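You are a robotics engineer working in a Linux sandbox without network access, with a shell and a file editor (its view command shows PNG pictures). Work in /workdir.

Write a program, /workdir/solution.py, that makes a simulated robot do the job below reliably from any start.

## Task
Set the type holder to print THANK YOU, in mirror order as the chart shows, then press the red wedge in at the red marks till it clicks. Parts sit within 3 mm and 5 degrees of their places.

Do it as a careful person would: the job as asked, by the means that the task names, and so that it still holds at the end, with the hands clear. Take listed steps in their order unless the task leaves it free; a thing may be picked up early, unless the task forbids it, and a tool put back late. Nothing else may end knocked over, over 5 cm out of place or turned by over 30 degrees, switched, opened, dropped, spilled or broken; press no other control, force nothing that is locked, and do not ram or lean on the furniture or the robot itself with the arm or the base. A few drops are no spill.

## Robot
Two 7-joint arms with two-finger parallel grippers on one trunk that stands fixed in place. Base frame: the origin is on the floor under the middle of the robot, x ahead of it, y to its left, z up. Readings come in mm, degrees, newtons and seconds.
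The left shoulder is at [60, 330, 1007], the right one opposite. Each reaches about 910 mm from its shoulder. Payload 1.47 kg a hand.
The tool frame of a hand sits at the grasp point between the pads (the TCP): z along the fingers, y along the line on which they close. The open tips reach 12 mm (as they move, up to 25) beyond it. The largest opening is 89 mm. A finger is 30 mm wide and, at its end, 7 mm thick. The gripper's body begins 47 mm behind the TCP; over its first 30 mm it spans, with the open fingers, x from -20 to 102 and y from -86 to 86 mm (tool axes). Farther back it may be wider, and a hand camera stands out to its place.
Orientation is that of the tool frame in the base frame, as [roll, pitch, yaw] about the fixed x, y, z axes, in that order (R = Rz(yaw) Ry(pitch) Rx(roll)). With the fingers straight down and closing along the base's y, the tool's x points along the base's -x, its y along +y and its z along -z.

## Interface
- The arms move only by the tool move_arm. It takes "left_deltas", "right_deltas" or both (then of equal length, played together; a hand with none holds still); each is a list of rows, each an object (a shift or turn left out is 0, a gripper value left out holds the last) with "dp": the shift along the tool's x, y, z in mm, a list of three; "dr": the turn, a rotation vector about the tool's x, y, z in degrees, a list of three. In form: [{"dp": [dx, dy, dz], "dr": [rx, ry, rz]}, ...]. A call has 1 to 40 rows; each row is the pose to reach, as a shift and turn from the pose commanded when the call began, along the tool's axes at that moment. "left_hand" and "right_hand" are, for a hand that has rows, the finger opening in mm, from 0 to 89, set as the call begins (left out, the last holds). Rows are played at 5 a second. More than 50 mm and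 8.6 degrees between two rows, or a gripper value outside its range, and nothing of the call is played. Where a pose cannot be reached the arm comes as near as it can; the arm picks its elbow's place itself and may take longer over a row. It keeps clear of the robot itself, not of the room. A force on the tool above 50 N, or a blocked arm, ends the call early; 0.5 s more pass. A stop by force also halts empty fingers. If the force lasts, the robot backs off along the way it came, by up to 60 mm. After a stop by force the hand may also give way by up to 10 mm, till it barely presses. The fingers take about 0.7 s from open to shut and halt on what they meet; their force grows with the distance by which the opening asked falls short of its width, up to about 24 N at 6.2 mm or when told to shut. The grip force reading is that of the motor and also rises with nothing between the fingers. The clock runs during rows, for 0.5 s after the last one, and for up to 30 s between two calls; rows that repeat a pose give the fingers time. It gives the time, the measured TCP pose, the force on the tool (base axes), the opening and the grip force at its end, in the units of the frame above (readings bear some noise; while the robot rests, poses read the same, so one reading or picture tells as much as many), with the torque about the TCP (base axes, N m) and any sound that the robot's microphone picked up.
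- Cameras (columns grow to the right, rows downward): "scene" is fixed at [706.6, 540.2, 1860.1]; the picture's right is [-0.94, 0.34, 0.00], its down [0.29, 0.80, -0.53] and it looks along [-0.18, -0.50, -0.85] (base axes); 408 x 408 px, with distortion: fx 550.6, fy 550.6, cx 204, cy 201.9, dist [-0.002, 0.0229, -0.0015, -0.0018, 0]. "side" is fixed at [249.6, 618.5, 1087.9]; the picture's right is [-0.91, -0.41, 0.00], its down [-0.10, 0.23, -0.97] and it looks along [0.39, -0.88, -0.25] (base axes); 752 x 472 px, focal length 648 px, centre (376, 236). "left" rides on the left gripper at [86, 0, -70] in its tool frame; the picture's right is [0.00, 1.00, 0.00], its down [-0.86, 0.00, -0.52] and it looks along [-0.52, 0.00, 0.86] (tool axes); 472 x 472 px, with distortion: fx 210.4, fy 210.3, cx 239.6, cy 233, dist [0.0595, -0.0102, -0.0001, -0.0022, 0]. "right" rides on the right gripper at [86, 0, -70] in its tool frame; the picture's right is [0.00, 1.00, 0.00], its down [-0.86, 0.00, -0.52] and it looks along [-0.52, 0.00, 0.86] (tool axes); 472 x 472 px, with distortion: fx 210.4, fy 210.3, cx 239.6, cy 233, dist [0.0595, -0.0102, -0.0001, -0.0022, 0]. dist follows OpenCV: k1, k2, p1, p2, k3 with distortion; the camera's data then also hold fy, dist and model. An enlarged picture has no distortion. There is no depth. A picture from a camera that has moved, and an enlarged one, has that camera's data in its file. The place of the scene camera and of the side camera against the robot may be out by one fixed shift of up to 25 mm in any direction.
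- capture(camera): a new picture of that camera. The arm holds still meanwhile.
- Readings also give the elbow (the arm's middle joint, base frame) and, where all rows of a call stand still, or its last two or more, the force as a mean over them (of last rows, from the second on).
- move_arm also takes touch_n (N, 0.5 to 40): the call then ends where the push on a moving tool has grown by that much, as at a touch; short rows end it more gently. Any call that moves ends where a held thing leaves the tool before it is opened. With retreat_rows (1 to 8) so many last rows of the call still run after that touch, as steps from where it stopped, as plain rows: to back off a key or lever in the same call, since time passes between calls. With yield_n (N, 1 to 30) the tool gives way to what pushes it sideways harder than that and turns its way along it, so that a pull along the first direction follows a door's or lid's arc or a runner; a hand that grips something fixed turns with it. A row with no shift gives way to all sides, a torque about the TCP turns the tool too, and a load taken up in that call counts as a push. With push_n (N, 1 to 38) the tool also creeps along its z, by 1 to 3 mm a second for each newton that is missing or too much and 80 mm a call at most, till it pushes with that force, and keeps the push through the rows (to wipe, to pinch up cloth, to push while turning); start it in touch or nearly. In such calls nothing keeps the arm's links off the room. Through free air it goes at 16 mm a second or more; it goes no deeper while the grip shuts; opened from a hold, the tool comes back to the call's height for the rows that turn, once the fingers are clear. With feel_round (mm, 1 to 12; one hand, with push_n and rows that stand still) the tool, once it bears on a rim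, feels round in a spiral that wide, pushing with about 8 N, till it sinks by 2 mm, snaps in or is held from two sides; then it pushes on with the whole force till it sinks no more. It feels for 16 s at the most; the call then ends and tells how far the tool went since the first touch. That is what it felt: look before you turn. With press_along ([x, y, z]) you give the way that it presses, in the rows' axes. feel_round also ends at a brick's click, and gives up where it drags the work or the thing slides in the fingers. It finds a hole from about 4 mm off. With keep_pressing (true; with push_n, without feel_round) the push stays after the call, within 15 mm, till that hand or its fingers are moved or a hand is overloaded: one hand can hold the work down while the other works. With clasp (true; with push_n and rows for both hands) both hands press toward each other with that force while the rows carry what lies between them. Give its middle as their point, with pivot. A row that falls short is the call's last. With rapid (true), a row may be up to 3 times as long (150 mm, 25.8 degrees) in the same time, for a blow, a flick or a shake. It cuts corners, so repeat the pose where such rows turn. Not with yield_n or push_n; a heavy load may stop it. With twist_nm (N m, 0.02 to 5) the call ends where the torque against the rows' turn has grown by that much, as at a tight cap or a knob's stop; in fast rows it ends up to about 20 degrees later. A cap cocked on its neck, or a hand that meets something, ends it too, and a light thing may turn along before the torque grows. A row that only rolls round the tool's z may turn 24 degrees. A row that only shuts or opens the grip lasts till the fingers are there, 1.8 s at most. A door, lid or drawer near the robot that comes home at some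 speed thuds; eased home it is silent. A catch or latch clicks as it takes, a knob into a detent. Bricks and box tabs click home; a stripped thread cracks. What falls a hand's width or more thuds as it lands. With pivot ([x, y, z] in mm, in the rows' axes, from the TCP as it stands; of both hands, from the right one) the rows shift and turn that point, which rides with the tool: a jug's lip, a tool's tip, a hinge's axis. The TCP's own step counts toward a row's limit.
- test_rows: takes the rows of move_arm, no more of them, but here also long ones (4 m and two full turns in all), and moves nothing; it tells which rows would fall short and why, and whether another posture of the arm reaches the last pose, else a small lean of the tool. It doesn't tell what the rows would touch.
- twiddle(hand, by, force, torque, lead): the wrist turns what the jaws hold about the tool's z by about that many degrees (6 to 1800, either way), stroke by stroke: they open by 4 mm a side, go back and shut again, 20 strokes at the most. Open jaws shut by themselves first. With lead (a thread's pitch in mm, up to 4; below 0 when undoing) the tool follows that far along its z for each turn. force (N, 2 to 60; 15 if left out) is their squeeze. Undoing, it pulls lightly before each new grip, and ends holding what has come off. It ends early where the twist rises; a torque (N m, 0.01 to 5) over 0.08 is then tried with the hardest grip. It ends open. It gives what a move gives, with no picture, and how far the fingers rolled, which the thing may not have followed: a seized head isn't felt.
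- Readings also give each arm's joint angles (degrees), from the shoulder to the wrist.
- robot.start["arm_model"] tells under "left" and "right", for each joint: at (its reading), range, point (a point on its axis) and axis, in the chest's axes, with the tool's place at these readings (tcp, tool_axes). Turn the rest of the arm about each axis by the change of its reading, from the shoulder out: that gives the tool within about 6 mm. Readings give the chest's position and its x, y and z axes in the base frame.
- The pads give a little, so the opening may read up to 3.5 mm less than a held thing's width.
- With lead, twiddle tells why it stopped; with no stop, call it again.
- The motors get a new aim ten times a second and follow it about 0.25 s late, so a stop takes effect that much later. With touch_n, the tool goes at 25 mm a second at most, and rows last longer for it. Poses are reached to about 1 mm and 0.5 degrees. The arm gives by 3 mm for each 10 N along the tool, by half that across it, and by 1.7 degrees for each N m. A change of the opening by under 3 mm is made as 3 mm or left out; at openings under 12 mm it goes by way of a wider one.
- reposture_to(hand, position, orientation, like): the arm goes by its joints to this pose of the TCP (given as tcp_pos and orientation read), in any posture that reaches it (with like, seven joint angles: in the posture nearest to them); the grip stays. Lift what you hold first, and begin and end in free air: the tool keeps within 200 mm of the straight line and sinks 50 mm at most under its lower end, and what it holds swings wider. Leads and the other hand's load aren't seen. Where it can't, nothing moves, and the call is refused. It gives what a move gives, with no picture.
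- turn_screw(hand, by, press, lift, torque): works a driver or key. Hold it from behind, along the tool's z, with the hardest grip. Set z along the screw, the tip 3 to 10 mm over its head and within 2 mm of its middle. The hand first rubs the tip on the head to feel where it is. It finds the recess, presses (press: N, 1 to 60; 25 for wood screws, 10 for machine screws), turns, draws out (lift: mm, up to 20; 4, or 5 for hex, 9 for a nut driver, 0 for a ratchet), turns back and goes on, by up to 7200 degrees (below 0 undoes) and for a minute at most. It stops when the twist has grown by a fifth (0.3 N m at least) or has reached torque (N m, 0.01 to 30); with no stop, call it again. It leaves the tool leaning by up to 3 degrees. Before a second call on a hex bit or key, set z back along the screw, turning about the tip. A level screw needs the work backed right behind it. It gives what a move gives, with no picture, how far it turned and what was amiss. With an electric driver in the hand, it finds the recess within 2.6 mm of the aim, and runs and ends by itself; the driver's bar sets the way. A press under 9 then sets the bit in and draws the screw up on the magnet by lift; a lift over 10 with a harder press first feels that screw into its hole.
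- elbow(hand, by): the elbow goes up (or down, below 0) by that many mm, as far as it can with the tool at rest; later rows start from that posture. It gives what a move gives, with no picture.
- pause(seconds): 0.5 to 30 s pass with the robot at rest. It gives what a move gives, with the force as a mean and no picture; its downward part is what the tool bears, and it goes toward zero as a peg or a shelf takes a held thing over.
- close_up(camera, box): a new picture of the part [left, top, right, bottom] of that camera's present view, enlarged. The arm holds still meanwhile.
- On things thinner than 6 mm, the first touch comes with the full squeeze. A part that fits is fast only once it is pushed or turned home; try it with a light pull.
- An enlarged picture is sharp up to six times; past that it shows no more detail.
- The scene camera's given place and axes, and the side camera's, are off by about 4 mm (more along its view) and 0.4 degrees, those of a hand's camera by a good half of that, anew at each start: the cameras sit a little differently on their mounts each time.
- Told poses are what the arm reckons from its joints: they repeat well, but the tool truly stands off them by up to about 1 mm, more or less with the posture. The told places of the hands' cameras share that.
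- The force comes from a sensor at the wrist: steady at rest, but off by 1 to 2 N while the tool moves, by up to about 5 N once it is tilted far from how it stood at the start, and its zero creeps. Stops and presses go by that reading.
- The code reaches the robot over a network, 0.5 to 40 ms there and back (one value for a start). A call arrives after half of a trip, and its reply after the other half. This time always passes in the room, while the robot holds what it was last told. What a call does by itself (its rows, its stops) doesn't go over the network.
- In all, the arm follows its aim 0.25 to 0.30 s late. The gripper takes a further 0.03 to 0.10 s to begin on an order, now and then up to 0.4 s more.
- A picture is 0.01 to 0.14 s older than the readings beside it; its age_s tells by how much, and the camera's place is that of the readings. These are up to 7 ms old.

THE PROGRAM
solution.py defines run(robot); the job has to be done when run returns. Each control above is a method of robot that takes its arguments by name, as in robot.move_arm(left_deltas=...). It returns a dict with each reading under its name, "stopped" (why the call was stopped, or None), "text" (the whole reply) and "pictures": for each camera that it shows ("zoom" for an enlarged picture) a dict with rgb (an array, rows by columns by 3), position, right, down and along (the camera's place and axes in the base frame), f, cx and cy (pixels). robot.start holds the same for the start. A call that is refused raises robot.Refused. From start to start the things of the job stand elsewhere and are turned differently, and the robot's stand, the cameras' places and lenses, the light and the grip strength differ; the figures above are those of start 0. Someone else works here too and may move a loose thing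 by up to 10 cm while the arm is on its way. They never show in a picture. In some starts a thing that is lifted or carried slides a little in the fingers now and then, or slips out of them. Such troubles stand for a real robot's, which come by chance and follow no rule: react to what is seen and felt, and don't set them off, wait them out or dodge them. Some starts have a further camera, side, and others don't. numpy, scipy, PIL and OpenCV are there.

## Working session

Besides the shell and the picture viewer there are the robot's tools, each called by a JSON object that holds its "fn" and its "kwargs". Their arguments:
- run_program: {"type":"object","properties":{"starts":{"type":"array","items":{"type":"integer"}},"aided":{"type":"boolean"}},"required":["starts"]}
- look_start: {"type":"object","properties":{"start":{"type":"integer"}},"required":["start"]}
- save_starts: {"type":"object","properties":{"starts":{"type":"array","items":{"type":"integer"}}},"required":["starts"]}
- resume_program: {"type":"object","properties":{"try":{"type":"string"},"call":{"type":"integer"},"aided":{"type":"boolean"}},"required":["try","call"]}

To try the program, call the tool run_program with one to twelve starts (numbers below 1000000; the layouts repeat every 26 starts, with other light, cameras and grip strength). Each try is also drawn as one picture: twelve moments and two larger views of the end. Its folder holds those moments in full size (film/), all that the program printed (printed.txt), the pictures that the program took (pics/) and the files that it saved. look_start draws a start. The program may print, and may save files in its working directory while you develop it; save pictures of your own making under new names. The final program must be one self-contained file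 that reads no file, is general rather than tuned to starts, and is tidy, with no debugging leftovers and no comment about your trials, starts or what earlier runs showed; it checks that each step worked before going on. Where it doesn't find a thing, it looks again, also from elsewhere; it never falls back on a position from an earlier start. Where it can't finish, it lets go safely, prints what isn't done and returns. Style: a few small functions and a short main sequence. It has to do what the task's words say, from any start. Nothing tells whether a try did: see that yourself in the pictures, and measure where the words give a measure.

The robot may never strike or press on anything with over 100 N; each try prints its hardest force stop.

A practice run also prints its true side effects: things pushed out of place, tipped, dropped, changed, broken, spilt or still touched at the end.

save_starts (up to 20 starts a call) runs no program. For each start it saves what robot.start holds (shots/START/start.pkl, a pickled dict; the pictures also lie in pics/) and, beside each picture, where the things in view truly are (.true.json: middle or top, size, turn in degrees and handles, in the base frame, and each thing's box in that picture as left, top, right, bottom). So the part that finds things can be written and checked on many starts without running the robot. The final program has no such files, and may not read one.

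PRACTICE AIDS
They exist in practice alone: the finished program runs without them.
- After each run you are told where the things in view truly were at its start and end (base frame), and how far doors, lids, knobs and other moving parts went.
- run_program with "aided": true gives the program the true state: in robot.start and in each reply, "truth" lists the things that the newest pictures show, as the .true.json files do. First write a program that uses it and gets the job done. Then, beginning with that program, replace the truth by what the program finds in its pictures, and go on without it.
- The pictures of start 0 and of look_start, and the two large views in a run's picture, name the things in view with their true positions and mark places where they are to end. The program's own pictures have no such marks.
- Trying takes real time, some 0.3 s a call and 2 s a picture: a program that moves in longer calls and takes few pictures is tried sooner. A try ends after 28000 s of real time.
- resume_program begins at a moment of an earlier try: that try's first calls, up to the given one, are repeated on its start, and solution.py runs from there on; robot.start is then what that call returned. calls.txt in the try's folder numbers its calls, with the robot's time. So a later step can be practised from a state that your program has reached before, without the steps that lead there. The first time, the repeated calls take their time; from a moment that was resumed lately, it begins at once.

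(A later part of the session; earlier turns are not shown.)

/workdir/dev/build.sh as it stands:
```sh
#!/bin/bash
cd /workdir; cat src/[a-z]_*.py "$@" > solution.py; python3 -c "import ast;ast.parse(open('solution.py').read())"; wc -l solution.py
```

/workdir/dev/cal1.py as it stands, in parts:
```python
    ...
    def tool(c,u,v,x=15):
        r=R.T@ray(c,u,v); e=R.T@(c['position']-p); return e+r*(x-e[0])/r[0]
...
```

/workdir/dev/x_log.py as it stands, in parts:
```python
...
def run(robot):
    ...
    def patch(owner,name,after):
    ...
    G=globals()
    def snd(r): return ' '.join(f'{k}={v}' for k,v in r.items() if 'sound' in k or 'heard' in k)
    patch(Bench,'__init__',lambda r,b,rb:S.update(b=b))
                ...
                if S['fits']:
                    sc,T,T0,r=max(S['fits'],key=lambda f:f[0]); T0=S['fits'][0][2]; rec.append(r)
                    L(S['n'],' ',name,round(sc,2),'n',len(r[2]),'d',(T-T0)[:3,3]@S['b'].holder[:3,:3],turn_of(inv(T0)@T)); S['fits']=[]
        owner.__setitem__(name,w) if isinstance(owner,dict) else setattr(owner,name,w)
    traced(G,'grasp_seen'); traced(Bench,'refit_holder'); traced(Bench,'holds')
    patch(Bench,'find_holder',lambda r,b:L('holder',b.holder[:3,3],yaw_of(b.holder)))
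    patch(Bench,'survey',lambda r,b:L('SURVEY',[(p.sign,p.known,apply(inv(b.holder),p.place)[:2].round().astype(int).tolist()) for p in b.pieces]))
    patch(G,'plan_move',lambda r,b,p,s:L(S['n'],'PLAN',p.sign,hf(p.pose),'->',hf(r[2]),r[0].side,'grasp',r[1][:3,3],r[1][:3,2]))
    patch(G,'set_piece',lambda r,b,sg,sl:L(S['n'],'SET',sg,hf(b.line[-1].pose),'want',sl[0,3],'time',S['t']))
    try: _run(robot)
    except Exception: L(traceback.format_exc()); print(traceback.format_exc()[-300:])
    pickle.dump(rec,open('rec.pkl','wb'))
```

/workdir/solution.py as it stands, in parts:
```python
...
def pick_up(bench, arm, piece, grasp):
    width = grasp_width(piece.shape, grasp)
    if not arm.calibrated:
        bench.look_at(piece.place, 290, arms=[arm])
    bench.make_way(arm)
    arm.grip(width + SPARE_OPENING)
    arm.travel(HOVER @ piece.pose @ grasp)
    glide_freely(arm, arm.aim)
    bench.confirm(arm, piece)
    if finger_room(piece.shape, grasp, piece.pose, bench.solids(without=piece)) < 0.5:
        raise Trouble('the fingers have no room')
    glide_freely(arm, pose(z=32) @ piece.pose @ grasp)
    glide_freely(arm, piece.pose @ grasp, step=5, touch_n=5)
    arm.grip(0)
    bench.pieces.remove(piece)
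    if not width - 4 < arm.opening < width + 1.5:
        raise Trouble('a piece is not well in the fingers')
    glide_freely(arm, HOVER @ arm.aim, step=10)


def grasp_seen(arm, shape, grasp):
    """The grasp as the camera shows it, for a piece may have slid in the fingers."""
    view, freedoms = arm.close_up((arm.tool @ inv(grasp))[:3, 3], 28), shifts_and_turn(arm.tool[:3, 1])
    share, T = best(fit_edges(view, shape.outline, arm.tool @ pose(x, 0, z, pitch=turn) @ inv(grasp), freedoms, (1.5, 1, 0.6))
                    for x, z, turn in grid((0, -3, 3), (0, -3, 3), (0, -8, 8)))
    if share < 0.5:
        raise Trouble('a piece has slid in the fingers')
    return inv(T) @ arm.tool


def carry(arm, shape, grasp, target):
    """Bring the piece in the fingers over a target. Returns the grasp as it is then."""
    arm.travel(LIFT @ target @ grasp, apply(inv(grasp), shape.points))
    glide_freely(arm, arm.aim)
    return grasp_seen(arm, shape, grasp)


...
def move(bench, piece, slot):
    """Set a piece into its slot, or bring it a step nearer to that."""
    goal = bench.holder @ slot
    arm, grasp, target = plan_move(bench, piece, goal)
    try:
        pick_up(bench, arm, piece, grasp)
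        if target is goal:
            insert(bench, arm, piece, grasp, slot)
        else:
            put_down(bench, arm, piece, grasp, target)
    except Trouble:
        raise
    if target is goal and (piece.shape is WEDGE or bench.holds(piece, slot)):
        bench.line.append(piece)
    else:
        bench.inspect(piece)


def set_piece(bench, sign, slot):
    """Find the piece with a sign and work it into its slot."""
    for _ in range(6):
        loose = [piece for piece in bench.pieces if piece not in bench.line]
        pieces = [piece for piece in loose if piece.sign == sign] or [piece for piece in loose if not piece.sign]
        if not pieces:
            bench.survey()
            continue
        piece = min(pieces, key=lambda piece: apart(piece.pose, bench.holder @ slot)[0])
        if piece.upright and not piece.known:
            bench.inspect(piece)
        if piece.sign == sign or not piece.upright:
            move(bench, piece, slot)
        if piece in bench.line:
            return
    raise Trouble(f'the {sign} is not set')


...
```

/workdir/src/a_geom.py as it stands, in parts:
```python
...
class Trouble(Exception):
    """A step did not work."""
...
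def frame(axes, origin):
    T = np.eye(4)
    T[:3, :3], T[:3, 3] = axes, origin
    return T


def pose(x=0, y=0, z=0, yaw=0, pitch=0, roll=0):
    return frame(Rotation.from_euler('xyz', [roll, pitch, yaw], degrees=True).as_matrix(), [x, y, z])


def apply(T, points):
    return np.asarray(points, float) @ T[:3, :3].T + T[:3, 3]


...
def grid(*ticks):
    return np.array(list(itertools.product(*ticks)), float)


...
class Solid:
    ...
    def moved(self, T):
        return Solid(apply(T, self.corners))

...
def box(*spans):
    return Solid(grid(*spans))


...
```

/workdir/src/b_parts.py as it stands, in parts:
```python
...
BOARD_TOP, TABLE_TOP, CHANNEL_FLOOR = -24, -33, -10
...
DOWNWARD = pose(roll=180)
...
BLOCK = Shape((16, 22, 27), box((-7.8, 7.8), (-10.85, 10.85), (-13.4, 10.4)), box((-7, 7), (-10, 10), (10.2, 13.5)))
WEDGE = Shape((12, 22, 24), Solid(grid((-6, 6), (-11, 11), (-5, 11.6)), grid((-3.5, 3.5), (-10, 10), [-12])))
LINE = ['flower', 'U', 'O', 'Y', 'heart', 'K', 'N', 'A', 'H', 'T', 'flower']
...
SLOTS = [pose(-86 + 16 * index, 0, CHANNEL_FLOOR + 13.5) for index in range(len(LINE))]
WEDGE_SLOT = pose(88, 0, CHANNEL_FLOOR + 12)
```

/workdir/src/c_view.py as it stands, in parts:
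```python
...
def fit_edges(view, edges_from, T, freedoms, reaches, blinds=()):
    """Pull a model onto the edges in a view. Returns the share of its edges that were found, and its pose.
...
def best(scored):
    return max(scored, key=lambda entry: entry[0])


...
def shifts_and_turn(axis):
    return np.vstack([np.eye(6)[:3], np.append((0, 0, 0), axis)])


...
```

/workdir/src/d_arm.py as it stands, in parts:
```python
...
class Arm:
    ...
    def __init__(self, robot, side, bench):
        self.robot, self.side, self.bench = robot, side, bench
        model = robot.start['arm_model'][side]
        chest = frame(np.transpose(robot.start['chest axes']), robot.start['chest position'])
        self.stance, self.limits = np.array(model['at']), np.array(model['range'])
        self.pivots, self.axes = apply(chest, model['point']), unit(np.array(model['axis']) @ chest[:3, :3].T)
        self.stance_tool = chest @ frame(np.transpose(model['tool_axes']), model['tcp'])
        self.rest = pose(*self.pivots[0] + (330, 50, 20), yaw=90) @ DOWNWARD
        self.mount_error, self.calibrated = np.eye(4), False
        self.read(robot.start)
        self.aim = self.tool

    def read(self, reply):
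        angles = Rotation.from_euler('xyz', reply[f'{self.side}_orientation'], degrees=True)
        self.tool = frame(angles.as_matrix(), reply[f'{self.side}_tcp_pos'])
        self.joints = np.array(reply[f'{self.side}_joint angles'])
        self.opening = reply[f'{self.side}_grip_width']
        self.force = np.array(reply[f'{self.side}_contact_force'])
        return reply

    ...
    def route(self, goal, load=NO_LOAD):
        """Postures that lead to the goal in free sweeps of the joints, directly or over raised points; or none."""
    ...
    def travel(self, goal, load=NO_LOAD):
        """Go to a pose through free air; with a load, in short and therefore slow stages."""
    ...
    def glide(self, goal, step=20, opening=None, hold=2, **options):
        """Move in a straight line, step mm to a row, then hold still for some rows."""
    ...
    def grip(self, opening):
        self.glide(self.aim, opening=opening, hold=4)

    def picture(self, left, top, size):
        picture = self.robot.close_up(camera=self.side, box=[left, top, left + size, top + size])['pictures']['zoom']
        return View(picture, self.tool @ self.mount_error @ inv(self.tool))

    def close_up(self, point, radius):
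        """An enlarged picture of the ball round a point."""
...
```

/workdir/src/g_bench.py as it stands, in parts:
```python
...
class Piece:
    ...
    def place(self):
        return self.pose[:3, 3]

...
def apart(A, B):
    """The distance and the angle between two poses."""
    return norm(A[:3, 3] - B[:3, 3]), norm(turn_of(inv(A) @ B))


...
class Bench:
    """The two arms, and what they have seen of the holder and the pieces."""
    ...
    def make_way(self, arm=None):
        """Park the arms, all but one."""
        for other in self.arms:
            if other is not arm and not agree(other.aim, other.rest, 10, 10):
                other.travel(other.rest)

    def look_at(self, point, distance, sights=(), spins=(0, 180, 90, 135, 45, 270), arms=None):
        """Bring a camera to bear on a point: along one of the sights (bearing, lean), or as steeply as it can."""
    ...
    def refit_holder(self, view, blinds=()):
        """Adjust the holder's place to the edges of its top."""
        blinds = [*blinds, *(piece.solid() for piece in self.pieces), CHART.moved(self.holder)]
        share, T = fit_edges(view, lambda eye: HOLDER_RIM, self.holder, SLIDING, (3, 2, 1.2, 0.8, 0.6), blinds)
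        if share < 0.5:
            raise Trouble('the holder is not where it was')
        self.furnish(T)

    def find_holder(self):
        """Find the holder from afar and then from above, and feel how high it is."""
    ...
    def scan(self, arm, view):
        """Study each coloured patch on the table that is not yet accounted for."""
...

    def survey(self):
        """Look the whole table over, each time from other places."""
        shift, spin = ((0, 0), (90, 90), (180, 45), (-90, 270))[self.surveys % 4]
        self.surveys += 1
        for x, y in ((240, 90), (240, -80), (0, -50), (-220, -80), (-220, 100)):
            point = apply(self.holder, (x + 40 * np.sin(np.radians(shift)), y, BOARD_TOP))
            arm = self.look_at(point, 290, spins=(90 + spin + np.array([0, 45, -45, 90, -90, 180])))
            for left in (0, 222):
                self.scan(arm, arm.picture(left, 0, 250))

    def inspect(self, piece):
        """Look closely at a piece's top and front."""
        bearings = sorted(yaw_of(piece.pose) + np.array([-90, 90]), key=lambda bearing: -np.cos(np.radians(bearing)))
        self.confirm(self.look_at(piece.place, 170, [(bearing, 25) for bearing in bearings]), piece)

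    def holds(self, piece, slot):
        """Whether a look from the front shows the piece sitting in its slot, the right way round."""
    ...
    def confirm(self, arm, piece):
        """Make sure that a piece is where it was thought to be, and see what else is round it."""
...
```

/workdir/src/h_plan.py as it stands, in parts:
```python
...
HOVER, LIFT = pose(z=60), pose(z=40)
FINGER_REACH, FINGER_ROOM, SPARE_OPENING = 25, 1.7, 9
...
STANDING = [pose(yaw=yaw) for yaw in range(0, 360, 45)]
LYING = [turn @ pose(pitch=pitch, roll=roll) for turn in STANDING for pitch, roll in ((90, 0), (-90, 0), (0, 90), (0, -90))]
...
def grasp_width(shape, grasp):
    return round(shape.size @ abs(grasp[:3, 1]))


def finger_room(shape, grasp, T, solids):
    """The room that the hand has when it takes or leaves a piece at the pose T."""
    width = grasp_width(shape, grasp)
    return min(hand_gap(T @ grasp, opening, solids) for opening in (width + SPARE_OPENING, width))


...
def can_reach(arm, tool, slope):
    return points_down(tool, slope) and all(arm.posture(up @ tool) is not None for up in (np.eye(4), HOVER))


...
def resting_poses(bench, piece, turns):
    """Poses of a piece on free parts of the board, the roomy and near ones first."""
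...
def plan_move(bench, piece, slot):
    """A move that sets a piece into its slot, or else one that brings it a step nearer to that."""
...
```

{"fn": "run_program", "kwargs": {"starts": [0]}}

```text
start 0: the program ran to its end; ended at 457 s after 305 calls; force stops 0; side effects: none; picture: runs/014_start0/film.png
truly, at the start (base frame, mm): flower block middle [578.0, -201.0, 762.0], turned -60.0 degrees; letter u block middle [516.0, 24.0, 753.0], turned 15.0 degrees; letter o block middle [511.0, -80.0, 753.0], turned -102.0 degrees; letter y block middle [528.0, 77.0, 753.0], turned -62.0 degrees; heart block middle [608.0, -407.0, 753.0], turned 126.0 degrees; letter k block middle [682.0, -110.0, 762.0], turned -119.0 degrees; letter n block middle [525.0, -238.0, 748.0], turned -54.0 degrees; letter a block middle [740.0, 126.0, 762.0], turned -72.0 degrees; letter h block middle [526.0, -386.0, 748.0], turned 4.0 degrees; letter t block middle [539.0, 118.0, 751.0], turned 89.0 degrees; flower block middle [573.0, -14.0, 762.0], turned -145.0 degrees; red wedge middle [727.0, -332.0, 755.0], turned -24.0 degrees; cream washer middle [542.0, 260.0, 758.0], turned -90.0 degrees; type holder middle [631.0, -105.0, 761.0], turned -90.0 degrees; letter e block middle [646.0, 147.0, 762.0], turned -90.0 degrees; letter s block middle [646.0, 51.0, 762.0], turned -90.0 degrees
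truly, at the end (base frame, mm): flower block middle [578.0, -201.0, 762.0], turned -60.0 degrees; letter u block middle [631.0, -34.0, 776.0], turned -90.0 degrees; letter o block middle [631.0, -50.0, 776.0], turned -90.0 degrees; letter y block middle [631.0, -66.0, 776.0], turned -90.0 degrees; heart block middle [631.0, -82.0, 776.0], turned -90.0 degrees; letter k block middle [631.0, -98.0, 776.0], turned -90.0 degrees; letter n block middle [631.0, -114.0, 776.0], turned -90.0 degrees; letter a block middle [616.0, 114.0, 762.0], turned -89.0 degrees; letter h block middle [526.0, -386.0, 748.0], turned 4.0 degrees; letter t block middle [539.0, 118.0, 751.0], turned 89.0 degrees; flower block middle [631.0, -18.0, 776.0], turned -90.0 degrees; red wedge middle [727.0, -332.0, 755.0], turned -24.0 degrees; letter s block middle [646.0, 51.0, 762.0], turned -90.0 degrees; letter r block middle [701.0, 51.0, 762.0], turned -90.0 degrees; letter e block middle [646.0, 147.0, 762.0], turned -90.0 degrees; type holder middle [631.0, -105.0, 761.0], turned -90.0 degrees

    ~~~~^^^^^^^^^^^^^^^^^^^^
  File "solution.py", line 954, in move
    pick_up(bench, arm, piece, grasp)
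    ~~~~~~~^^^^^^^^^^^^^^^^^^^^^^^^^^
  File "solution.py", line 892, in pick_up
    raise Trouble('a piece is not well in the fingers')
<run_path>.Trouble: a piece is not well in the fingers
```

```bash
cd /workdir; sed -n '/PLAN heart/,$p' runs/014_start0/log.txt | cut -c1-130 | grep -v "^  File\|^    " | awk '/PLAN heart|PLAN None|PLAN A/{p=1} /PLAN K|PLAN N /{p=0} p||/SET|PLAN/' | head -120
```

```text
149 PLAN heart [301.9 -22.2 -19.6] y-146.0 t0.0 -> [-22.    0.    3.5] y0.0 t0.0 right grasp [17.4  0.  27.7] [-0.3  0.  -0.9]
150   gl r [ -37.2 -105.1   64.9] y89.9 t25.2d e [ 0.4 -0.1  0.4] F [ 0.1  0.2 -0.3] w 31.2   
152   tr r [285.5 -31.2  68.4] y34.0 t19.8d [ 16  18 -19 122 -20  31  71] 
153   gl r [287.6 -31.9  68.4] y34.0 t19.8d e [0.1 0.1 0.3] F [-0.   0.1 -0.5] w 31.2   
154  fit B 0.79 [301.7 -22.5 -19.6] y-144.4 t0.0
156   gl r [287.8 -32.7  40.3] y35.3 t19.9d e [ 0.3 -0.   0.2] F [ 0.3  0.2 -0.1] w 31.2   
157   gl r [287.6 -33.    8.1] y35.3 t19.9d e [ 0.1 -0.3 -0. ] F [ 0.1  0.2 -0.2] w 31.2 5  
158   gl r [287.5 -32.8   8.2] y35.6 t19.9d e [-0.  -0.1  0.1] F [-0.1  0.2 -0.1] w 22.0   
159   gl r [287.6 -32.8  68.2] y35.6 t19.9d e [ 0.1 -0.1  0.1] F [ 0.1  0.2 -0.3] w 22.0   
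162   tr r [-4.4  0.2 71.1] y179.9 t19.9d [ 15  32   2  97  25  48 -89] 
163   gl r [-4.4  0.2 71.2] y179.8 t19.8d e [ 0.2  0.2 -0. ] F [-0.   0.1 -0.2] w 22.0   
164   grasp_seen 0.84 n 126 d [-0.4  0.8 -0. ] [ 0.  -0.3 -0. ]
165   refit_holder 0.67 n 143 d [0.  0.8 0. ] [0. 0. 0.]
166   gl r [-1.  -0.9 53.2] y179.9 t20.3d e [ 0.  -0.1  0.1] F [ 0.1  0.  -0.6] w 22.0   
167   gl r [-0.8 -0.8 43.9] y179.9 t20.3d e [ 0.2 -0.  -0.2] F [-0.   0.2 -0.4] w 22.0 5  
168   gl r [-0.9 -0.9 32.8] y179.9 t20.3d e [ 0.1 -0.1 -0.3] F [ 0.2  0.1 -0.2] w 22.0 8  
169   gl r [-4.4 -0.7 32.9] y179.9 t20.3d e [ 2.6  0.1 -0.2] F [ 0.7 -0.3 -0.4] w 22.0 2 stopped in row 9 (right hand): the force 
170   gl r [-4.1 -0.7 31.2] y179.9 t20.3d e [0.3 0.  3.3] F [0.2 0.1 0.3] w 22.0 3 stopped in row 8 (right hand): the force on the
171   gl r [-4.1 -0.7 31.2] y179.9 t20.3d e [0. 0. 0.] F [0.1 0.3 0. ] w 30.8   
172   gl r [-4.5 -0.7 91.3] y179.9 t20.3d e [-0.4 -0.   0.1] F [-0.1  0.1 -0.1] w 30.8   
173   tr r [ -22.3 -105.1   65. ] y90.1 t25.0d [ 31  13  -3 132 -40  17  65] 
174   gl r [ -22.3 -105.1   65. ] y90.1 t25.0d e [-0.3  0.6  0.5] F [ 0.1  0.1 -0.4] w 60.0   
175   refit_holder 0.63 n 346 d [ 0.1 -0.4  0. ] [0. 0. 0.]
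   read heart True
176   holds 0.75 n 107 d [-0.4 -0.1  0. ] [ 0.   0.  -1.1]
176 SET heart [-22.4  -0.1   3.5] y-1.1 t0.0 want -22.0 time 243.0
176 PLAN K [  4.5  51.2 -10.6] y-29.3 t0.0 -> [160.  -30.  -10.6] y0.0 t0.0 right grasp [ 0.  0. 21.] [ 0. -0. -1.]
197 PLAN K [159.3 -29.1 -10.6] y-1.0 t0.0 -> [-6.   0.   3.5] y0.0 t0.0 right grasp [ 9.2  0.  24. ] [ 0.  0. -1.]
222 SET K [-6.6 -0.3  3.5] y-0.3 t0.0 want -6.0 time 318.2
222 PLAN None [ 133.1 -105.4  -25.2] y-84.1 t90.0 -> [170.  -50.  -10.6] y-0.0 t0.0 right grasp [-21.1   0.   18.2] [ 0.6  0.  -0.
223   gl r [  -6.8 -105.6   64.8] y90.1 t25.1d e [-0.4 -0.3  0.3] F [ 0.1  0.3 -0.3] w 31.2   
224   tr r [ 137.1 -123.1   55.3] y100.1 t54.9d [ 12  23   0 162   1 -60   0] 
225   gl r [ 136.6 -123.    55.4] y100.1 t54.9d e [ 0.1  0.3 -0.5] F [ 0.3  0.2 -0.7] w 31.2   
226  fit B 0.64 [ 133.5 -105.8  -25.2] y-84.6 t90.0
228   gl r [ 136.8 -123.7   28. ] y100.0 t55.3d e [ 0.1 -0.   0.1] F [ 0.1  0.2 -0.3] w 31.2   
229   gl r [ 136.8 -124.    -4.2] y100.0 t55.3d e [ 0.1 -0.3 -0.1] F [-0.1  0.1 -0.4] w 31.2 5  
230   gl r [ 136.8 -124.    -4.2] y100.0 t55.3d e [ 0.1 -0.3 -0.1] F [ 0.1  0.1 -0.4] w 22.0   
231   gl r [ 137.1 -123.7   55.5] y100.0 t55.2d e [ 0.4 -0.  -0.4] F [ 0.3  0.  -0.7] w 22.0   
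235   tr r [148.6 -50.   47.8] y180.0 t34.8d [ 20  31   1 103 -36  65 -48] 
236   gl r [148.6 -50.1  47.8] y179.9 t34.7d e [-0.3 -0.1  0.2] F [-0.   0.1 -0.3] w 22.0   
237   grasp_seen 0.82 n 100 d [ 2.5  0.6 -1.3] [ 0.   7.8 -0. ]
238   gl r [144.6 -50.5  10.2] y179.8 t42.7d e [0.7 0.1 0.7] F [-0.1  0.2  0. ] w 22.0 5  
239   gl r [144.3 -50.1   6. ] y179.8 t42.7d e [0.4 0.5 4.5] F [-0.1  0.4  0.1] w 22.0 2 stopped in row 7 (right hand): the force 
240   gl r [144.3 -50.1   6. ] y179.8 t42.7d e [0. 0. 0.] F [-0.   0.5  0. ] w 31.2   
241   gl r [144.  -50.8  66.2] y179.8 t42.7d e [-0.3 -0.7  0.2] F [-0.   0.2 -0.5] w 31.2   
242   tr r [ 99.6 -92.6  79.9] y0.2 t25.1d [ 20   5  -7 142 -29  10 131] 
243   gl r [ 99.6 -92.5  79.9] y0.2 t25.1d e [-0.4 -0.2 -0.1] F [ 0.1  0.2 -0.2] w 60.0   
244  fit B 0.7 [168.8 -50.5 -10.6] y179.1 t0.0
   read N True
245 PLAN N [168.8 -50.5 -10.6] y-0.9 t0.0 -> [10.   0.   3.5] y-0.0 t0.0 right grasp [ 9.2  0.  24. ] [ 0.  0. -1.]
270 SET N [ 9.  -0.4  3.5] y0.3 t0.0 want 10.0 time 395.5
270 PLAN A [-230.7  109.5  -10.6] y18.2 t0.0 -> [-160.   -50.   -10.6] y0.0 t0.0 left grasp [ 0.  0. 21.] [ 0. -0. -1.]
272   tr r [ 175.2 -241.   254.7] y-179.6 t0.1d [-15 -30  19 133  10  76 -91] 
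273   gl l [-484.5 -241.   254.3] y-179.9 t0.2d e [0.2 0.2 0.1] F [ 0.3  0.5 -0.4] w 24.8   
275   tr l [-230.6  109.2   70.4] y108.0 t0.2d [16 62  1 41 -1 76 35] 
276   gl l [-231.1  109.7   70. ] y108.1 t0.2d e [-0.3  0.3 -0.4] F [ 0.1  0.4 -0.5] w 24.8   
277  fit B 0.73 [-230.9  108.8  -10.6] y-162.4 t0.0
279   gl l [-231.2  108.7   42.4] y107.6 t0.1d e [-0.3 -0.1  0. ] F [ 0.3  0.3 -0.3] w 24.8   
280   gl l [-231.5  108.9   10.1] y107.6 t0.1d e [-0.6  0.1 -0.3] F [-0.   0.4 -0.6] w 24.8 5  
281   gl l [-231.5  109.    10.1] y107.6 t0.1d e [-0.6  0.2 -0.3] F [-0.1  0.4 -0.5] w 15.9   
282   gl l [-231.1  108.7   70.6] y107.6 t0.1d e [-0.2 -0.1  0.2] F [-0.2  0.6 -0.6] w 15.9   
284   tr l [-159.9  -50.2   50.7] y90.0 t0.1d [28 32  0 98  0 50 28] 
285   gl l [-159.9  -50.1   50.4] y90.0 t0.1d e [ 0.1 -0.1  0. ] F [ 0.1  0.4 -0.3] w 15.9   
286   grasp_seen 0.8 n 126 d [-0.1 -1.   0.4] [ 0.7 -0.   0. ]
287   gl l [-159.5  -48.6   14. ] y90.0 t0.6d e [ 0.4  0.2 -0. ] F [0.1 0.1 0.1] w 15.9 5  
288   gl l [-159.6  -48.8   10.2] y90.0 t0.6d e [ 0.3 -0.   4.2] F [ 0.2  0.3 -0.2] w 15.9 2 stopped in row 8 (left hand): the for
289   gl l [-159.5  -48.8   10.2] y90.0 t0.6d e [0.1 0.  0. ] F [ 0.2  0.3 -0.4] w 24.8   
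290   gl l [-159.5  -48.9   70.2] y90.0 t0.6d e [ 0.1 -0.1  0. ] F [0.1 0.3 0. ] w 24.8   
292   tr l [-483.9 -241.2  254.6] y180.0 t0.1d [ -9 -28   0 134   0  75  81] 
294   tr r [-230.  -92.   80.] y0.2 t25.1d [ 49  34  -2  96 -29  37 159] 
295   gl r [-230.   -92.1   80.2] y0.3 t25.0d e [0.  0.2 0.2] F [ 0.2  0.2 -0.3] w 60.0   
296  fit B 0.62 [-160.2  -49.3  -10.6] y-179.3 t0.0
297 PLAN A [-160.2  -49.3  -10.6] y0.7 t0.0 -> [26.   0.   3.5] y0.0 t0.0 right grasp [ 9.2  0.  24. ] [ 0.  0. -1.]
298   gl r [-230.   -92.1   80.2] y-0.2 t25.0d e [0.  0.2 0.2] F [ 0.2  0.3 -0.2] w 31.2   
299   tr r [-151.3  -49.6   73.3] y-179.3 t0.1d [ 34  41   2  79  -2  60 -54] 
300   gl r [-151.2  -49.5   73.2] y-179.3 t0.1d e [-0.2 -0.3 -0.2] F [ 0.1  0.  -0.2] w 31.2   
301  fit B 0.82 [-159.5  -48.6  -10.6] y179.8 t0.0
303   gl r [-149.8  -48.6   45.2] y180.0 t0.1d e [ 0.5  0.1 -0.2] F [-0.2 -0.1 -0.2] w 31.2   
304   gl r [-150.6  -48.5   13.5] y180.0 t0.1d e [-0.3  0.2  0.1] F [-0.   0.1 -0.1] w 31.2 5  
305   gl r [-150.6  -48.5   13.5] y180.0 t0.1d e [-0.3  0.2  0.1] F [0.1 0.  0. ] w 0.0   
305 !! set_piece a piece is not well in the fingers
Traceback (most recent call last):
<run_path>.Trouble: a piece is not well in the fingers
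```

```bash
cd /workdir; cat > src/i_handle.py <<'E'


# ---------------------------------------------------------------- handling pieces

def glide_freely(arm, goal, **options):
    stopped = arm.glide(goal, **options)['stopped']
    if stopped:
        raise Trouble(stopped)


def rise(bench, arm):
    """Go straight up until the fingers and their load are above the pieces."""
    arm.glide(pose(z=max(5, bench.holder[2, 3] + 70 - arm.aim[2, 3])) @ arm.aim, step=8)


def pick_up(bench, arm, piece, grasp):
    width = grasp_width(piece.shape, grasp)
    if not arm.calibrated:
        bench.look_at(piece.place, 290, arms=[arm])
    bench.make_way(arm)
    arm.grip(width + SPARE_OPENING)
    arm.travel(HOVER @ piece.pose @ grasp)
    glide_freely(arm, arm.aim)
    bench.confirm(arm, piece)
    if finger_room(piece.shape, grasp, piece.pose, bench.solids(without=piece)) < 0.5:
        raise Trouble('the fingers have no room')
    bench.pieces.remove(piece)
    glide_freely(arm, pose(z=32) @ piece.pose @ grasp, hold=1)
    glide_freely(arm, piece.pose @ grasp, step=4, touch_n=4)
    arm.grip(0)
    if abs(arm.opening - width) > 2:
        arm.grip(arm.opening + SPARE_OPENING)
        raise Trouble('a piece is not well in the fingers')
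    arm.loaded = True
    glide_freely(arm, HOVER @ arm.aim, step=10, hold=1)


def grasp_seen(arm, shape, grasp):
    """The grasp as the camera shows it, for a piece may have slid in the fingers; None if it can't be made out."""
    T = arm.tool @ inv(grasp)
    view, (across, closing, down) = arm.close_up(T[:3, 3], 30), arm.tool[:3, :3].T
    fits = []
    for x, z, turn in grid(range(-6, 7, 3), range(-6, 7, 3), range(-16, 17, 8)):
        guess = frame(Rotation.from_rotvec(turn * closing, degrees=True).as_matrix() @ T[:3, :3],
                      T[:3, 3] + x * across + z * down)
        share, seen = fit_edges(view, shape.outline, guess, shifts_and_turn(closing), (1.5, 1, 0.6))
        fits.append((share - np.dot(apart(T, seen), (0.02, 0.003)), seen))
    score, seen = best(fits)
    return inv(seen) @ arm.tool if score > 0.45 else None


def carry(arm, shape, grasp, target):
    """Bring the piece in the fingers over a target. Returns the grasp as it is then."""
    arm.travel(LIFT @ target @ grasp, apply(inv(grasp), shape.points))
    glide_freely(arm, arm.aim)
    if arm.opening < 5:
        raise Trouble('a piece has slipped out')
    return grasp_seen(arm, shape, grasp)


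def let_go(bench, arm):
    arm.grip(arm.opening + SPARE_OPENING)
    arm.loaded = False
    rise(bench, arm)


def put_down(bench, arm, shape, grasp, target):
    seen = carry(arm, shape, grasp, target)
    goal = target @ (grasp if seen is None else seen)
    glide_freely(arm, pose(z=20) @ goal, hold=0)
    if not arm.glide(pose(z=4) @ goal, step=3, touch_n=3, hold=1)['stopped']:
        arm.glide(pose(z=-8) @ goal, step=0.7, touch_n=2)
    let_go(bench, arm)


def set_aside(bench, arm, piece, grasp):
    """Put what the fingers hold on a free part of the board, or failing that straight down."""
    targets = resting_poses(bench, piece, STANDING) + resting_poses(bench, piece, LYING)
    solids = bench.solids()
    for target in targets:
        if (can_reach(arm, target @ grasp, 0.1) and finger_room(piece.shape, grasp, target, solids) > 0.5
                and arm.route(LIFT @ target @ grasp, apply(inv(grasp), piece.shape.points))):
            return put_down(bench, arm, piece.shape, grasp, target)
    arm.glide(pose(z=-110) @ arm.aim, step=3, touch_n=2)
    let_go(bench, arm)


def insert(bench, arm, shape, grasp, slot):
    """Lower a piece into the channel; a block goes in a little way off its neighbour and is slid up to it."""
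    grasp = carry(arm, shape, grasp, bench.holder @ slot)
    if grasp is None or finger_room(shape, grasp, bench.holder @ slot, bench.solids()) < -1.5:
        raise Trouble('a piece has slid in the fingers')
    hand = box((-17, 17), (-45, 45), (-30, 27)).moved(arm.tool), shape.hull.moved(arm.tool @ inv(grasp))
    bench.refit_holder(arm.picture(86, 0, 300), hand)

    def at(x, z):
        return bench.holder @ pose(x, 0, z) @ slot @ grasp

    aside = 3 if shape is BLOCK else 0
    glide_freely(arm, at(aside, 32), hold=1)
    glide_freely(arm, at(aside, 12), step=4, touch_n=4, hold=1)
    if shape is BLOCK:
        glide_freely(arm, at(aside, 2), step=1.2, touch_n=8, hold=1)
        arm.glide(at(-4, 2), step=0.5, touch_n=2)
        arm.glide(pose(z=-5) @ arm.aim, step=0.7, touch_n=3)
    else:
        arm.glide(at(0, 0), step=0.7, touch_n=5)
    let_go(bench, arm)


def move(bench, piece, slot):
    """Set a piece into its slot, or bring it a step nearer to that."""
    goal = bench.holder @ slot
    arm, grasp, target = plan_move(bench, piece, goal)
    try:
        pick_up(bench, arm, piece, grasp)
        if target is goal:
            insert(bench, arm, piece.shape, grasp, slot)
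        else:
            put_down(bench, arm, piece.shape, grasp, target)
    except Trouble:
        rise(bench, arm)
        if arm.loaded and arm.opening > 5:
            set_aside(bench, arm, piece, grasp)
        arm.loaded = False
        bench.look_round((arm.tool @ inv(grasp))[:3, 3])
        raise
    piece.pose = target
    bench.pieces.append(piece)
    if target is goal and (piece.shape is WEDGE or bench.holds(piece, slot)):
        bench.line.append(piece)
    else:
        bench.inspect(piece)


def work_on(bench, sign, slot):
    """Take the next step toward having the piece with a sign in its slot."""
    loose = [piece for piece in bench.pieces if piece not in bench.line]
    pieces = [piece for piece in loose if piece.sign == sign] or [piece for piece in loose if not piece.sign]
    if not pieces:
        return bench.survey()
    piece = min(pieces, key=lambda piece: apart(piece.pose, bench.holder @ slot)[0])
    if piece.upright and not piece.known:
        bench.inspect(piece)
    if piece.sign == sign or not piece.upright:
        move(bench, piece, slot)
    elif not piece.sign:
        bench.pieces.remove(piece)


def set_piece(bench, sign, slot):
    count = len(bench.line)
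    for _ in range(20):
        try:
            work_on(bench, sign, slot)
        except Trouble as trouble:
            print(f'{sign}: {trouble}')
        if len(bench.line) > count:
            return
    raise Trouble(f'the {sign} is not set')


def press_wedge(bench):
    arm = bench.arms[0]
    over = bench.holder @ pose(99.5, 0, CHANNEL_FLOOR + 24 + FINGER_REACH) @ DOWNWARD
    arm.travel(LIFT @ over)
    arm.grip(0)
    arm.glide(pose(z=14) @ over)
    for force in (5, 10, 15, 20, 25, 30):
        reply = arm.glide(pose(z=-12) @ over, step=0.8, touch_n=5)
        print(reply['text'][-100:] if 'lick' in reply['text'] else '', end='')
    arm.glide(LIFT @ over)


def run(robot):
    bench = Bench(robot)
    bench.find_holder()
    for sign, slot in [*zip(LINE, SLOTS), ('wedge', WEDGE_SLOT)]:
        set_piece(bench, sign, slot)
    press_wedge(bench)
    bench.make_way()
E
python3 - <<'E'
s=open('/workdir/src/g_bench.py').read()
a=s.index('    def survey'); b=s.index('    def inspect')
s=s[:a]+'''    def look_round(self, place, spin=90):
        """Scan the part of the table round a place."""
        arm = self.look_at(np.append(place[:2], self.holder[2, 3] + BOARD_TOP), 290,
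                           spins=spin + np.array([0, 45, -45, 90, -90, 180]))
        for left in (0, 222):
            self.scan(arm, arm.picture(left, 0, 250))

    def survey(self):
        """Look the whole table over, each time from other places."""
        shift, spin = ((0, 90), (40, 180), (-40, 0), (20, 270))[self.surveys % 4]
        self.surveys += 1
        for x, y in ((240, 90), (240, -80), (0, -50), (-220, -80), (-220, 100)):
            self.look_round(apply(self.holder, (x + shift, y, 0)), spin)

'''+s[b:]
open('/workdir/src/g_bench.py','w').write(s)
s=open('/workdir/src/d_arm.py').read()
s=s.replace("self.mount_error, self.calibrated = np.eye(4), False","self.mount_error, self.calibrated, self.loaded = np.eye(4), False, False")
open('/workdir/src/d_arm.py','w').write(s)
s=open('/workdir/dev/x_log.py').read()
s=s.replace("    patch(G,'set_piece'","    patch(G,'work_on',lambda *a:None)\n    patch(G,'set_piece'")
s=s.replace("def snd(r): return ' '.join(f'{k}={v}' for k,v in r.items() if 'sound' in k or 'heard' in k)","def snd(r): return ' '.join(f'{k}={v}' for k,v in r.items() if k not in robot.start and k!='truth')+' '.join(l for l in r['text'].split('\\n') if 'lick' in l or 'thud' in l or 'ound' in l)")
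open('/workdir/dev/x_log.py','w').write(s)
E
bash dev/build.sh dev/x_log.py
```

```text
1116 solution.py
```

{"fn": "run_program", "kwargs": {"starts": [0]}}

```text
start 0: the program ran to its end; ended at 800 s after 507 calls; force stops 0; side effects: none; picture: runs/015_start0/film.png
truly, at the start (base frame, mm): flower block middle [578.0, -201.0, 762.0], turned -60.0 degrees; letter u block middle [516.0, 24.0, 753.0], turned 15.0 degrees; letter o block middle [511.0, -80.0, 753.0], turned -102.0 degrees; letter y block middle [528.0, 77.0, 753.0], turned -62.0 degrees; heart block middle [608.0, -407.0, 753.0], turned 126.0 degrees; letter k block middle [682.0, -110.0, 762.0], turned -119.0 degrees; letter n block middle [525.0, -238.0, 748.0], turned -54.0 degrees; letter a block middle [740.0, 126.0, 762.0], turned -72.0 degrees; letter h block middle [526.0, -386.0, 748.0], turned 4.0 degrees; letter t block middle [539.0, 118.0, 751.0], turned 89.0 degrees; flower block middle [573.0, -14.0, 762.0], turned -145.0 degrees; red wedge middle [727.0, -332.0, 755.0], turned -24.0 degrees; cream washer middle [542.0, 260.0, 758.0], turned -90.0 degrees; type holder middle [631.0, -105.0, 761.0], turned -90.0 degrees; letter e block middle [646.0, 147.0, 762.0], turned -90.0 degrees; letter s block middle [646.0, 51.0, 762.0], turned -90.0 degrees
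truly, at the end (base frame, mm): flower block middle [631.0, -177.0, 776.0], turned 90.0 degrees; letter u block middle [631.0, -34.0, 776.0], turned -90.0 degrees; letter o block middle [631.0, -50.0, 776.0], turned -90.0 degrees; letter y block middle [631.0, -66.0, 776.0], turned -90.0 degrees; heart block middle [631.0, -82.0, 776.0], turned -90.0 degrees; letter k block middle [631.0, -98.0, 776.0], turned -90.0 degrees; letter n block middle [631.0, -114.0, 776.0], turned -90.0 degrees; letter a block middle [631.0, -129.0, 776.0], turned -90.0 degrees; letter h block middle [631.0, -145.0, 776.0], turned -90.0 degrees; letter t block middle [631.0, -161.0, 776.0], turned -90.0 degrees; flower block middle [631.0, -18.0, 776.0], turned -90.0 degrees; red wedge middle [631.0, -193.0, 776.0], turned 90.0 degrees; spacer strip middle [528.0, 449.0, 758.0], turned -90.0 degrees; cream washer middle [542.0, 320.0, 758.0], turned -90.0 degrees; cream washer middle [542.0, 260.0, 758.0], turned -90.0 degrees; spacer strip middle [572.0, 449.0, 758.0], turned -90.0 degrees
```

```bash
cd /workdir; grep -E "PLAN|SET|!!|grasp_seen" runs/015_start0/log.txt | cut -c1-150 | tail -32; sed -n '/PLAN wedge/,$p' runs/015_start0/log.txt | cut -c1-190 | tail -48
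```

```text
189   grasp_seen 0.76 n 126 d [ 0.1  5.3 -6.4] [16.9  0.  -0. ]
198 PLAN K [159.5 -29.1 -10.6] y-0.5 t0.0 -> [-6.   0.   3.5] y0.0 t0.0 right grasp [ 9.2  0.  24. ] [ 0.  0. -1.]
211   grasp_seen 0.72 n 126 d [-5.4  0.6 -5.8] [-0.  15.5 -0. ]
223 SET K [-7.  -0.2  3.5] y1.1 t0.0 want -6.0 time 317.7
223 PLAN None [ 133.1 -105.7  -25.2] y-90.1 t90.0 -> [170.  -50.  -10.6] y-0.0 t0.0 right grasp [-21.1   0.   18.2] [ 0.6  0.  -0.8]
238   grasp_seen 0.87 n 109 d [  0.2   0.7 -10.5] [ 0.  35.1 -0. ]
247 PLAN N [168.4 -50.2 -10.6] y-0.4 t0.0 -> [10.  -0.   3.5] y-0.0 t0.0 right grasp [ 9.2  0.  24. ] [ 0.  0. -1.]
260   grasp_seen 0.77 n 126 d [-5.9  0.8 -5.3] [-0.  15.4  0. ]
272 SET N [ 9.1 -0.3  3.5] y-0.6 t0.0 want 10.0 time 396.4
272 PLAN A [-231.   109.3  -10.6] y18.0 t0.0 -> [-160.   -50.   -10.6] y0.0 t0.0 left grasp [ 0.  0. 21.] [ 0. -0. -1.]
288   grasp_seen 0.78 n 126 d [-0.1  4.7 -6.1] [16.6 -0.   0. ]
300 PLAN A [-159.7  -49.5  -10.6] y2.7 t0.0 -> [26.  -0.   3.5] y0.0 t0.0 right grasp [ 9.2  0.  24. ] [ 0.  0. -1.]
313   grasp_seen 0.69 n 126 d [-5.8  0.6 -5.6] [ 0.  16.1 -0. ]
325 SET A [24.9 -0.3  3.5] y-0.0 t0.0 want 26.0 time 488.7
325 PLAN None [ 280.8 -104.2  -25.2] y-88.6 t90.0 -> [250.  -50.  -10.6] y-0.0 t0.0 right grasp [-21.1   0.   18.2] [ 0.6  0.  -0.8]
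339   grasp_seen 0.75 n 140 d [7.4 0.1 0.4] [  0.  -17.1   0. ]
348 PLAN H [249.3 -50.  -10.6] y-0.1 t0.0 -> [42.  -0.   3.5] y-0.0 t0.0 right grasp [ 9.2  0.  24. ] [ 0.  0. -1.]
361   grasp_seen 0.76 n 126 d [-6.2  0.7 -5.1] [ 0.  15.3  0. ]
373 SET H [40.7 -0.4  3.5] y-0.2 t0.0 want 42.0 time 569.3
373 PLAN None [-223.9  -92.5  -22.2] y-0.1 t90.0 -> [-160.   -50.   -10.6] y45.0 t0.0 left grasp [ 0.  18.1 17.8] [ 0.  -0.6 -0.8]
391   grasp_seen 0.8 n 101 d [ -1.    0.1 -12.2] [34.8  0.  -0. ]
403 PLAN T [-159.5  -49.5  -10.6] y-135.1 t0.0 -> [58.  -0.   3.5] y0.0 t0.0 right grasp [ 9.2  0.  24. ] [ 0.  0. -1.]
417   grasp_seen 0.71 n 126 d [-6.3  0.5 -5.2] [ 0.  15.7 -0. ]
429 SET T [56.6  0.4  3.5] y0.5 t0.0 want 58.0 time 661.9
429 PLAN flower [ 95.6 -52.8 -10.6] y-149.1 t0.0 -> [74.   0.   3.5] y0.0 t0.0 right grasp [ 9.2  0.  24. ] [ 0.  0. -1.]
441   grasp_seen 0.74 n 126 d [-6.4  0.6 -5. ] [-0.  15.2  0. ]
453 SET flower [72.4  0.3  3.5] y-0.3 t0.0 want 74.0 time 700.6
453 PLAN wedge [227.1  96.4 -18. ] y-108.2 t90.0 -> [230. -50. -12.] y0.0 t0.0 right grasp [-22.9   0.   20.6] [ 0.6  0.  -0.8]
467   grasp_seen 0.74 n 99 d [ 1.1  0.4 -8.7] [-0.  11.1  0. ]
476 PLAN wedge [227.7 -49.9 -12. ] y-0.1 t0.0 -> [88.  0.  2.] y0.0 t0.0 right grasp [ 9.2  0.  25. ] [ 0.  0. -1.]
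489   grasp_seen 0.82 n 99 d [-5.4  0.6 -6.6] [ 0. 14.  0.]
495 SET wedge [87.9 -0.6  2. ] y-0.3 t0.0 want 88.0 time 773.0
456   gl r [218.6  77.2  65.2] y67.1 t54.9d e [-0.5 -0.2  0.3] F [ 0.2 -0.1 -0.5] w 31.2   left_mean force=[0.73, -0.27, -0.18] right_mean force=[-0.02, -0.22, -0.52] right joints allow a tu
457  fit W 0.68 [226.9  95.9 -18. ] y-105.7 t90.0
459  fit B 0.32 [233.   89.1 -10. ] y69.8 t75.4d
460   gl r [218.9  76.3  36.9] y68.1 t55.0d e [-0.2 -0.5  0. ] F [ 0.2 -0.1 -0.5] w 31.2   right joints allow a turn about the tool's z of=[30.0, -360.0]
461   gl r [219.1  76.8   4.6] y68.1 t55.0d e [-0.   0.  -0.3] F [ 0.   0.  -0.5] w 31.2 4  left_mean force=[0.6, -0.33, -0.25] right_mean force=[0.14, -0.11, -0.53] right joints allow a tur
462   gl r [219.1  76.8   4.6] y68.1 t55.0d e [-0.   0.  -0.3] F [ 0.1  0.  -0.4] w 22.0   left_mean force=[0.59, -0.31, -0.24] right_mean force=[0.09, -0.11, -0.46] right joints allow a tur
463   gl r [218.7  76.9  64.7] y68.1 t55.0d e [-0.4  0.1 -0.2] F [ 0.5  0.1 -0.4] w 22.0   right joints allow a turn about the tool's z of=[40.0, -360.0]
465   tr r [206.9 -50.   49.1] y-179.9 t35.1d [ 14  28   1 108 -40  62 -51] 
466   gl r [206.9 -49.7  48.9] y179.9 t35.0d e [-0.2  0.3  0.3] F [ 0.3  0.  -0.3] w 22.0   left_mean force=[0.53, -0.44, -0.27] right_mean force=[-0.02, -0.28, -0.25] right joints allow a t
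467   grasp_seen 0.74 n 99 d [ 1.1  0.4 -8.7] [-0.  11.1  0. ]
468   gl r [207.5 -50.9  29.8] y179.8 t31.8d e [-0.2 -0.5 -0.2] F [ 0.3 -0.3 -0.1] w 22.0   right joints allow a turn about the tool's z of=[290.0, -130.0]
469   gl r [208.  -50.4  14.3] y179.8 t31.8d e [0.3 0.  0.3] F [ 0.3 -0.2  0.1] w 22.0 3  right joints allow a turn about the tool's z of=[290.0, -130.0]
470   gl r [207.6 -50.2  10.7] y179.8 t31.8d e [-0.1  0.2  8.7] F [0.4 0.  0.1] w 22.0 2 stopped in row 8 (right hand): the force on the tool changed right joints allow a turn about the tool
471   gl r [207.6 -50.2  10.7] y179.8 t31.8d e [0. 0. 0.] F [ 0.3  0.  -0.1] w 31.2   left_mean force=[0.7, -0.53, -0.5] right_mean force=[0.01, -0.33, -0.08] right joints allow a turn about
472   gl r [207.4 -50.1  69.6] y179.8 t31.8d e [-0.2  0.1 -0.4] F [ 0.1 -0.1 -0.2] w 31.2   left_mean force=[0.68, -0.5, -0.49] right_mean force=[-0.07, -0.21, -0.15] right joints allow a tu
473   tr r [230.1 -28.8 108.3] y-89.9 t25.0d [ 40  11 -39 132  21  15 164] 
474   gl r [230.1 -28.8 108.3] y-90.0 t25.0d e [0.1 0.  0.1] F [ 0.4 -0.2 -0.4] w 60.0   left_mean force=[0.45, -0.48, -0.27] right_mean force=[-0.09, -0.28, -0.44] right joints allow a turn
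475  fit W 0.87 [227.7 -49.9 -12. ] y179.9 t0.0
476 PLAN wedge [227.7 -49.9 -12. ] y-0.1 t0.0 -> [88.  0.  2.] y0.0 t0.0 right grasp [ 9.2  0.  25. ] [ 0.  0. -1.]
477   gl r [230.1 -28.8 108.3] y-90.0 t25.0d e [0.1 0.  0.1] F [ 0.4 -0.1 -0.5] w 31.2   left_mean force=[0.5, -0.46, -0.24] right_mean force=[-0.08, -0.3, -0.44] right joints allow a turn a
478   tr r [237. -50.  73.] y179.9 t0.0d [ 14  19 -16 115   7  47 -96] 
479   gl r [236.9 -50.   72.9] y179.8 t0.1d e [ 0.  -0.  -0.1] F [ 0.2 -0.1  0. ] w 31.2   left_mean force=[0.4, -0.45, -0.26] right_mean force=[-0.03, -0.18, -0.17] right joints allow a tur
480  fit W 0.74 [228.1 -49.3 -12. ] y179.8 t0.0
482   gl r [237.5 -49.5  45. ] y179.8 t0.1d e [ 0.2 -0.1  0. ] F [ 0.4 -0.1 -0.1] w 31.2   right joints allow a turn about the tool's z of=[300.0, -90.0]
483   gl r [237.2 -49.5  13. ] y179.8 t0.1d e [-0.1 -0.1  0. ] F [ 0.4 -0.2 -0.1] w 31.2 4  left_mean force=[0.39, -0.42, -0.28] right_mean force=[-0.01, -0.52, -0.18] right joints allow a t
484   gl r [237.2 -49.5  13.2] y179.8 t0.1d e [-0.1 -0.1  0.2] F [0.4 0.  0.3] w 22.0   left_mean force=[0.37, -0.43, -0.29] right_mean force=[-0.19, -0.43, 0.21] right joints allow a turn a
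485   gl r [237.3 -49.5  73. ] y179.8 t0.1d e [ 0.  -0.1  0. ] F [ 0.3 -0.1 -0.4] w 22.0   right joints allow a turn about the tool's z of=[300.0, -80.0]
487   tr r [97.4 -0.7 66.4] y179.9 t0.1d [ 12  30   1  98  -1  52 -77] 
488   gl r [97.1 -0.3 67.8] y179.8 t0.1d e [-0.1 -0.3  0.8] F [ 0.4 -0.1 -0.1] w 22.0   left_mean force=[0.34, -0.85, -0.5] right_mean force=[-0.17, -0.43, -0.12] right joints allow a turn a
489   grasp_seen 0.82 n 99 d [-5.4  0.6 -6.6] [ 0. 14.  0.]
490   refit_holder 0.59 n 265 d [0.1 0.2 0. ] [0.  0.  0.3]
491   gl r [98.  -0.8 59.6] y179.9 t2.1d e [ 0.4 -0.2  0.3] F [ 0.3 -0.3 -0.4] w 22.0   right joints allow a turn about the tool's z of=[280.0, -130.0]
492   gl r [97.8 -0.4 38.7] y179.9 t2.0d e [ 0.2  0.2 -0.6] F [ 0.3 -0.3 -0.1] w 22.0 4  right joints allow a turn about the tool's z of=[280.0, -130.0]
493   gl r [98.2 -1.  28. ] y179.9 t2.0d e [ 0.6 -0.4  0.7] F [ 0.9 -0.5  1.2] w 22.0 5  left_mean force=[0.37, -0.85, -0.44] right_mean force=[-0.64, -1.02, 1.1] right joints allow a turn a
494   gl r [97.3 -0.4 27.3] y179.9 t2.0d e [-0.3  0.2  0. ] F [ 0.3 -0.1 -0.2] w 31.2   left_mean force=[0.37, -0.85, -0.44] right_mean force=[-0.15, -0.41, 0.1] right joints allow a turn ab
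495   gl r [97.6 -0.6 70.1] y179.9 t2.0d e [ 0.  -0.   0.1] F [ 0.2 -0.  -0.3] w 31.2   left_mean force=[0.38, -0.83, -0.46] right_mean force=[-0.28, -0.22, -0.2] right joints allow a turn a
495 SET wedge [87.9 -0.6  2. ] y-0.3 t0.0 want 88.0 time 773.0
496   tr r [99.9 -0.3 79.2] y-0.0 t0.0d [ 13  29  -1  98   1  54 102] 
497   gl r [99.1 -0.  79.3] y-0.0 t0.0d e [-0.4 -0.   0.3] F [ 0.3 -0.4  0. ] w 0.0   left_mean force=[0.56, -0.74, -0.39] right_mean force=[-0.28, -0.34, -0.11] right joints allow a turn ab
498   gl r [99.8 -0.2 53.3] y-0.0 t0.0d e [ 0.3 -0.2  0.3] F [ 0.3 -0.  -0.1] w 0.0   left_mean force=[0.56, -0.76, -0.41] right_mean force=[-0.03, -0.36, -0.33] right joints allow a turn ab
499   gl r [99.8  0.2 39.7] y-0.0 t0.0d e [ 0.3  0.2 12.7] F [ 0.4 -0.1  0.6] w 0.0 5 stopped in row 22 (right hand): the force on the tool change right joints allow a turn about the tool's 
500   gl r [99.7  0.3 39.7] y-0.0 t0.0d e [ 0.2  0.3 12.7] F [ 0.5 -0.2  0.6] w 0.0 5 stopped in row 5 (right hand): the force on the tool changed right joints allow a turn about the tool's 
501   gl r [99.7  0.3 39.7] y-0.0 t0.0d e [ 0.2  0.3 12.7] F [ 0.7 -0.4  0.7] w 0.0 5 stopped in row 5 (right hand): the force on the tool changed right joints allow a turn about the tool's 
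502   gl r [99.6  0.4 39.7] y-0.0 t0.0d e [ 0.1  0.4 12.7] F [ 0.6 -0.2  0.6] w 0.0 5 stopped in row 5 (right hand): the force on the tool changed right joints allow a turn about the tool's 
503   gl r [100.    0.2  39.7] y-0.0 t0.0d e [ 0.5  0.2 12.7] F [ 0.3 -0.2  0.6] w 0.0 5 stopped in row 5 (right hand): the force on the tool changed right joints allow a turn about the tool
504   gl r [99.9  0.3 39.7] y-0.0 t0.0d e [ 0.4  0.3 12.7] F [ 0.4 -0.1  0.5] w 0.0 5 stopped in row 5 (right hand): the force on the tool changed right joints allow a turn about the tool's 
505   gl r [99.3  0.3 78.9] y-0.0 t0.1d e [-0.2  0.3 -0.1] F [ 0.3 -0.1 -0.3] w 0.0   left_mean force=[0.47, -0.71, -0.3] right_mean force=[-0.4, -0.35, -0.18] right joints allow a turn abou
507   tr r [ 174.2 -241.6  254.4] y179.9 t0.1d [-14 -30  18 134  10  76 -91] 
```

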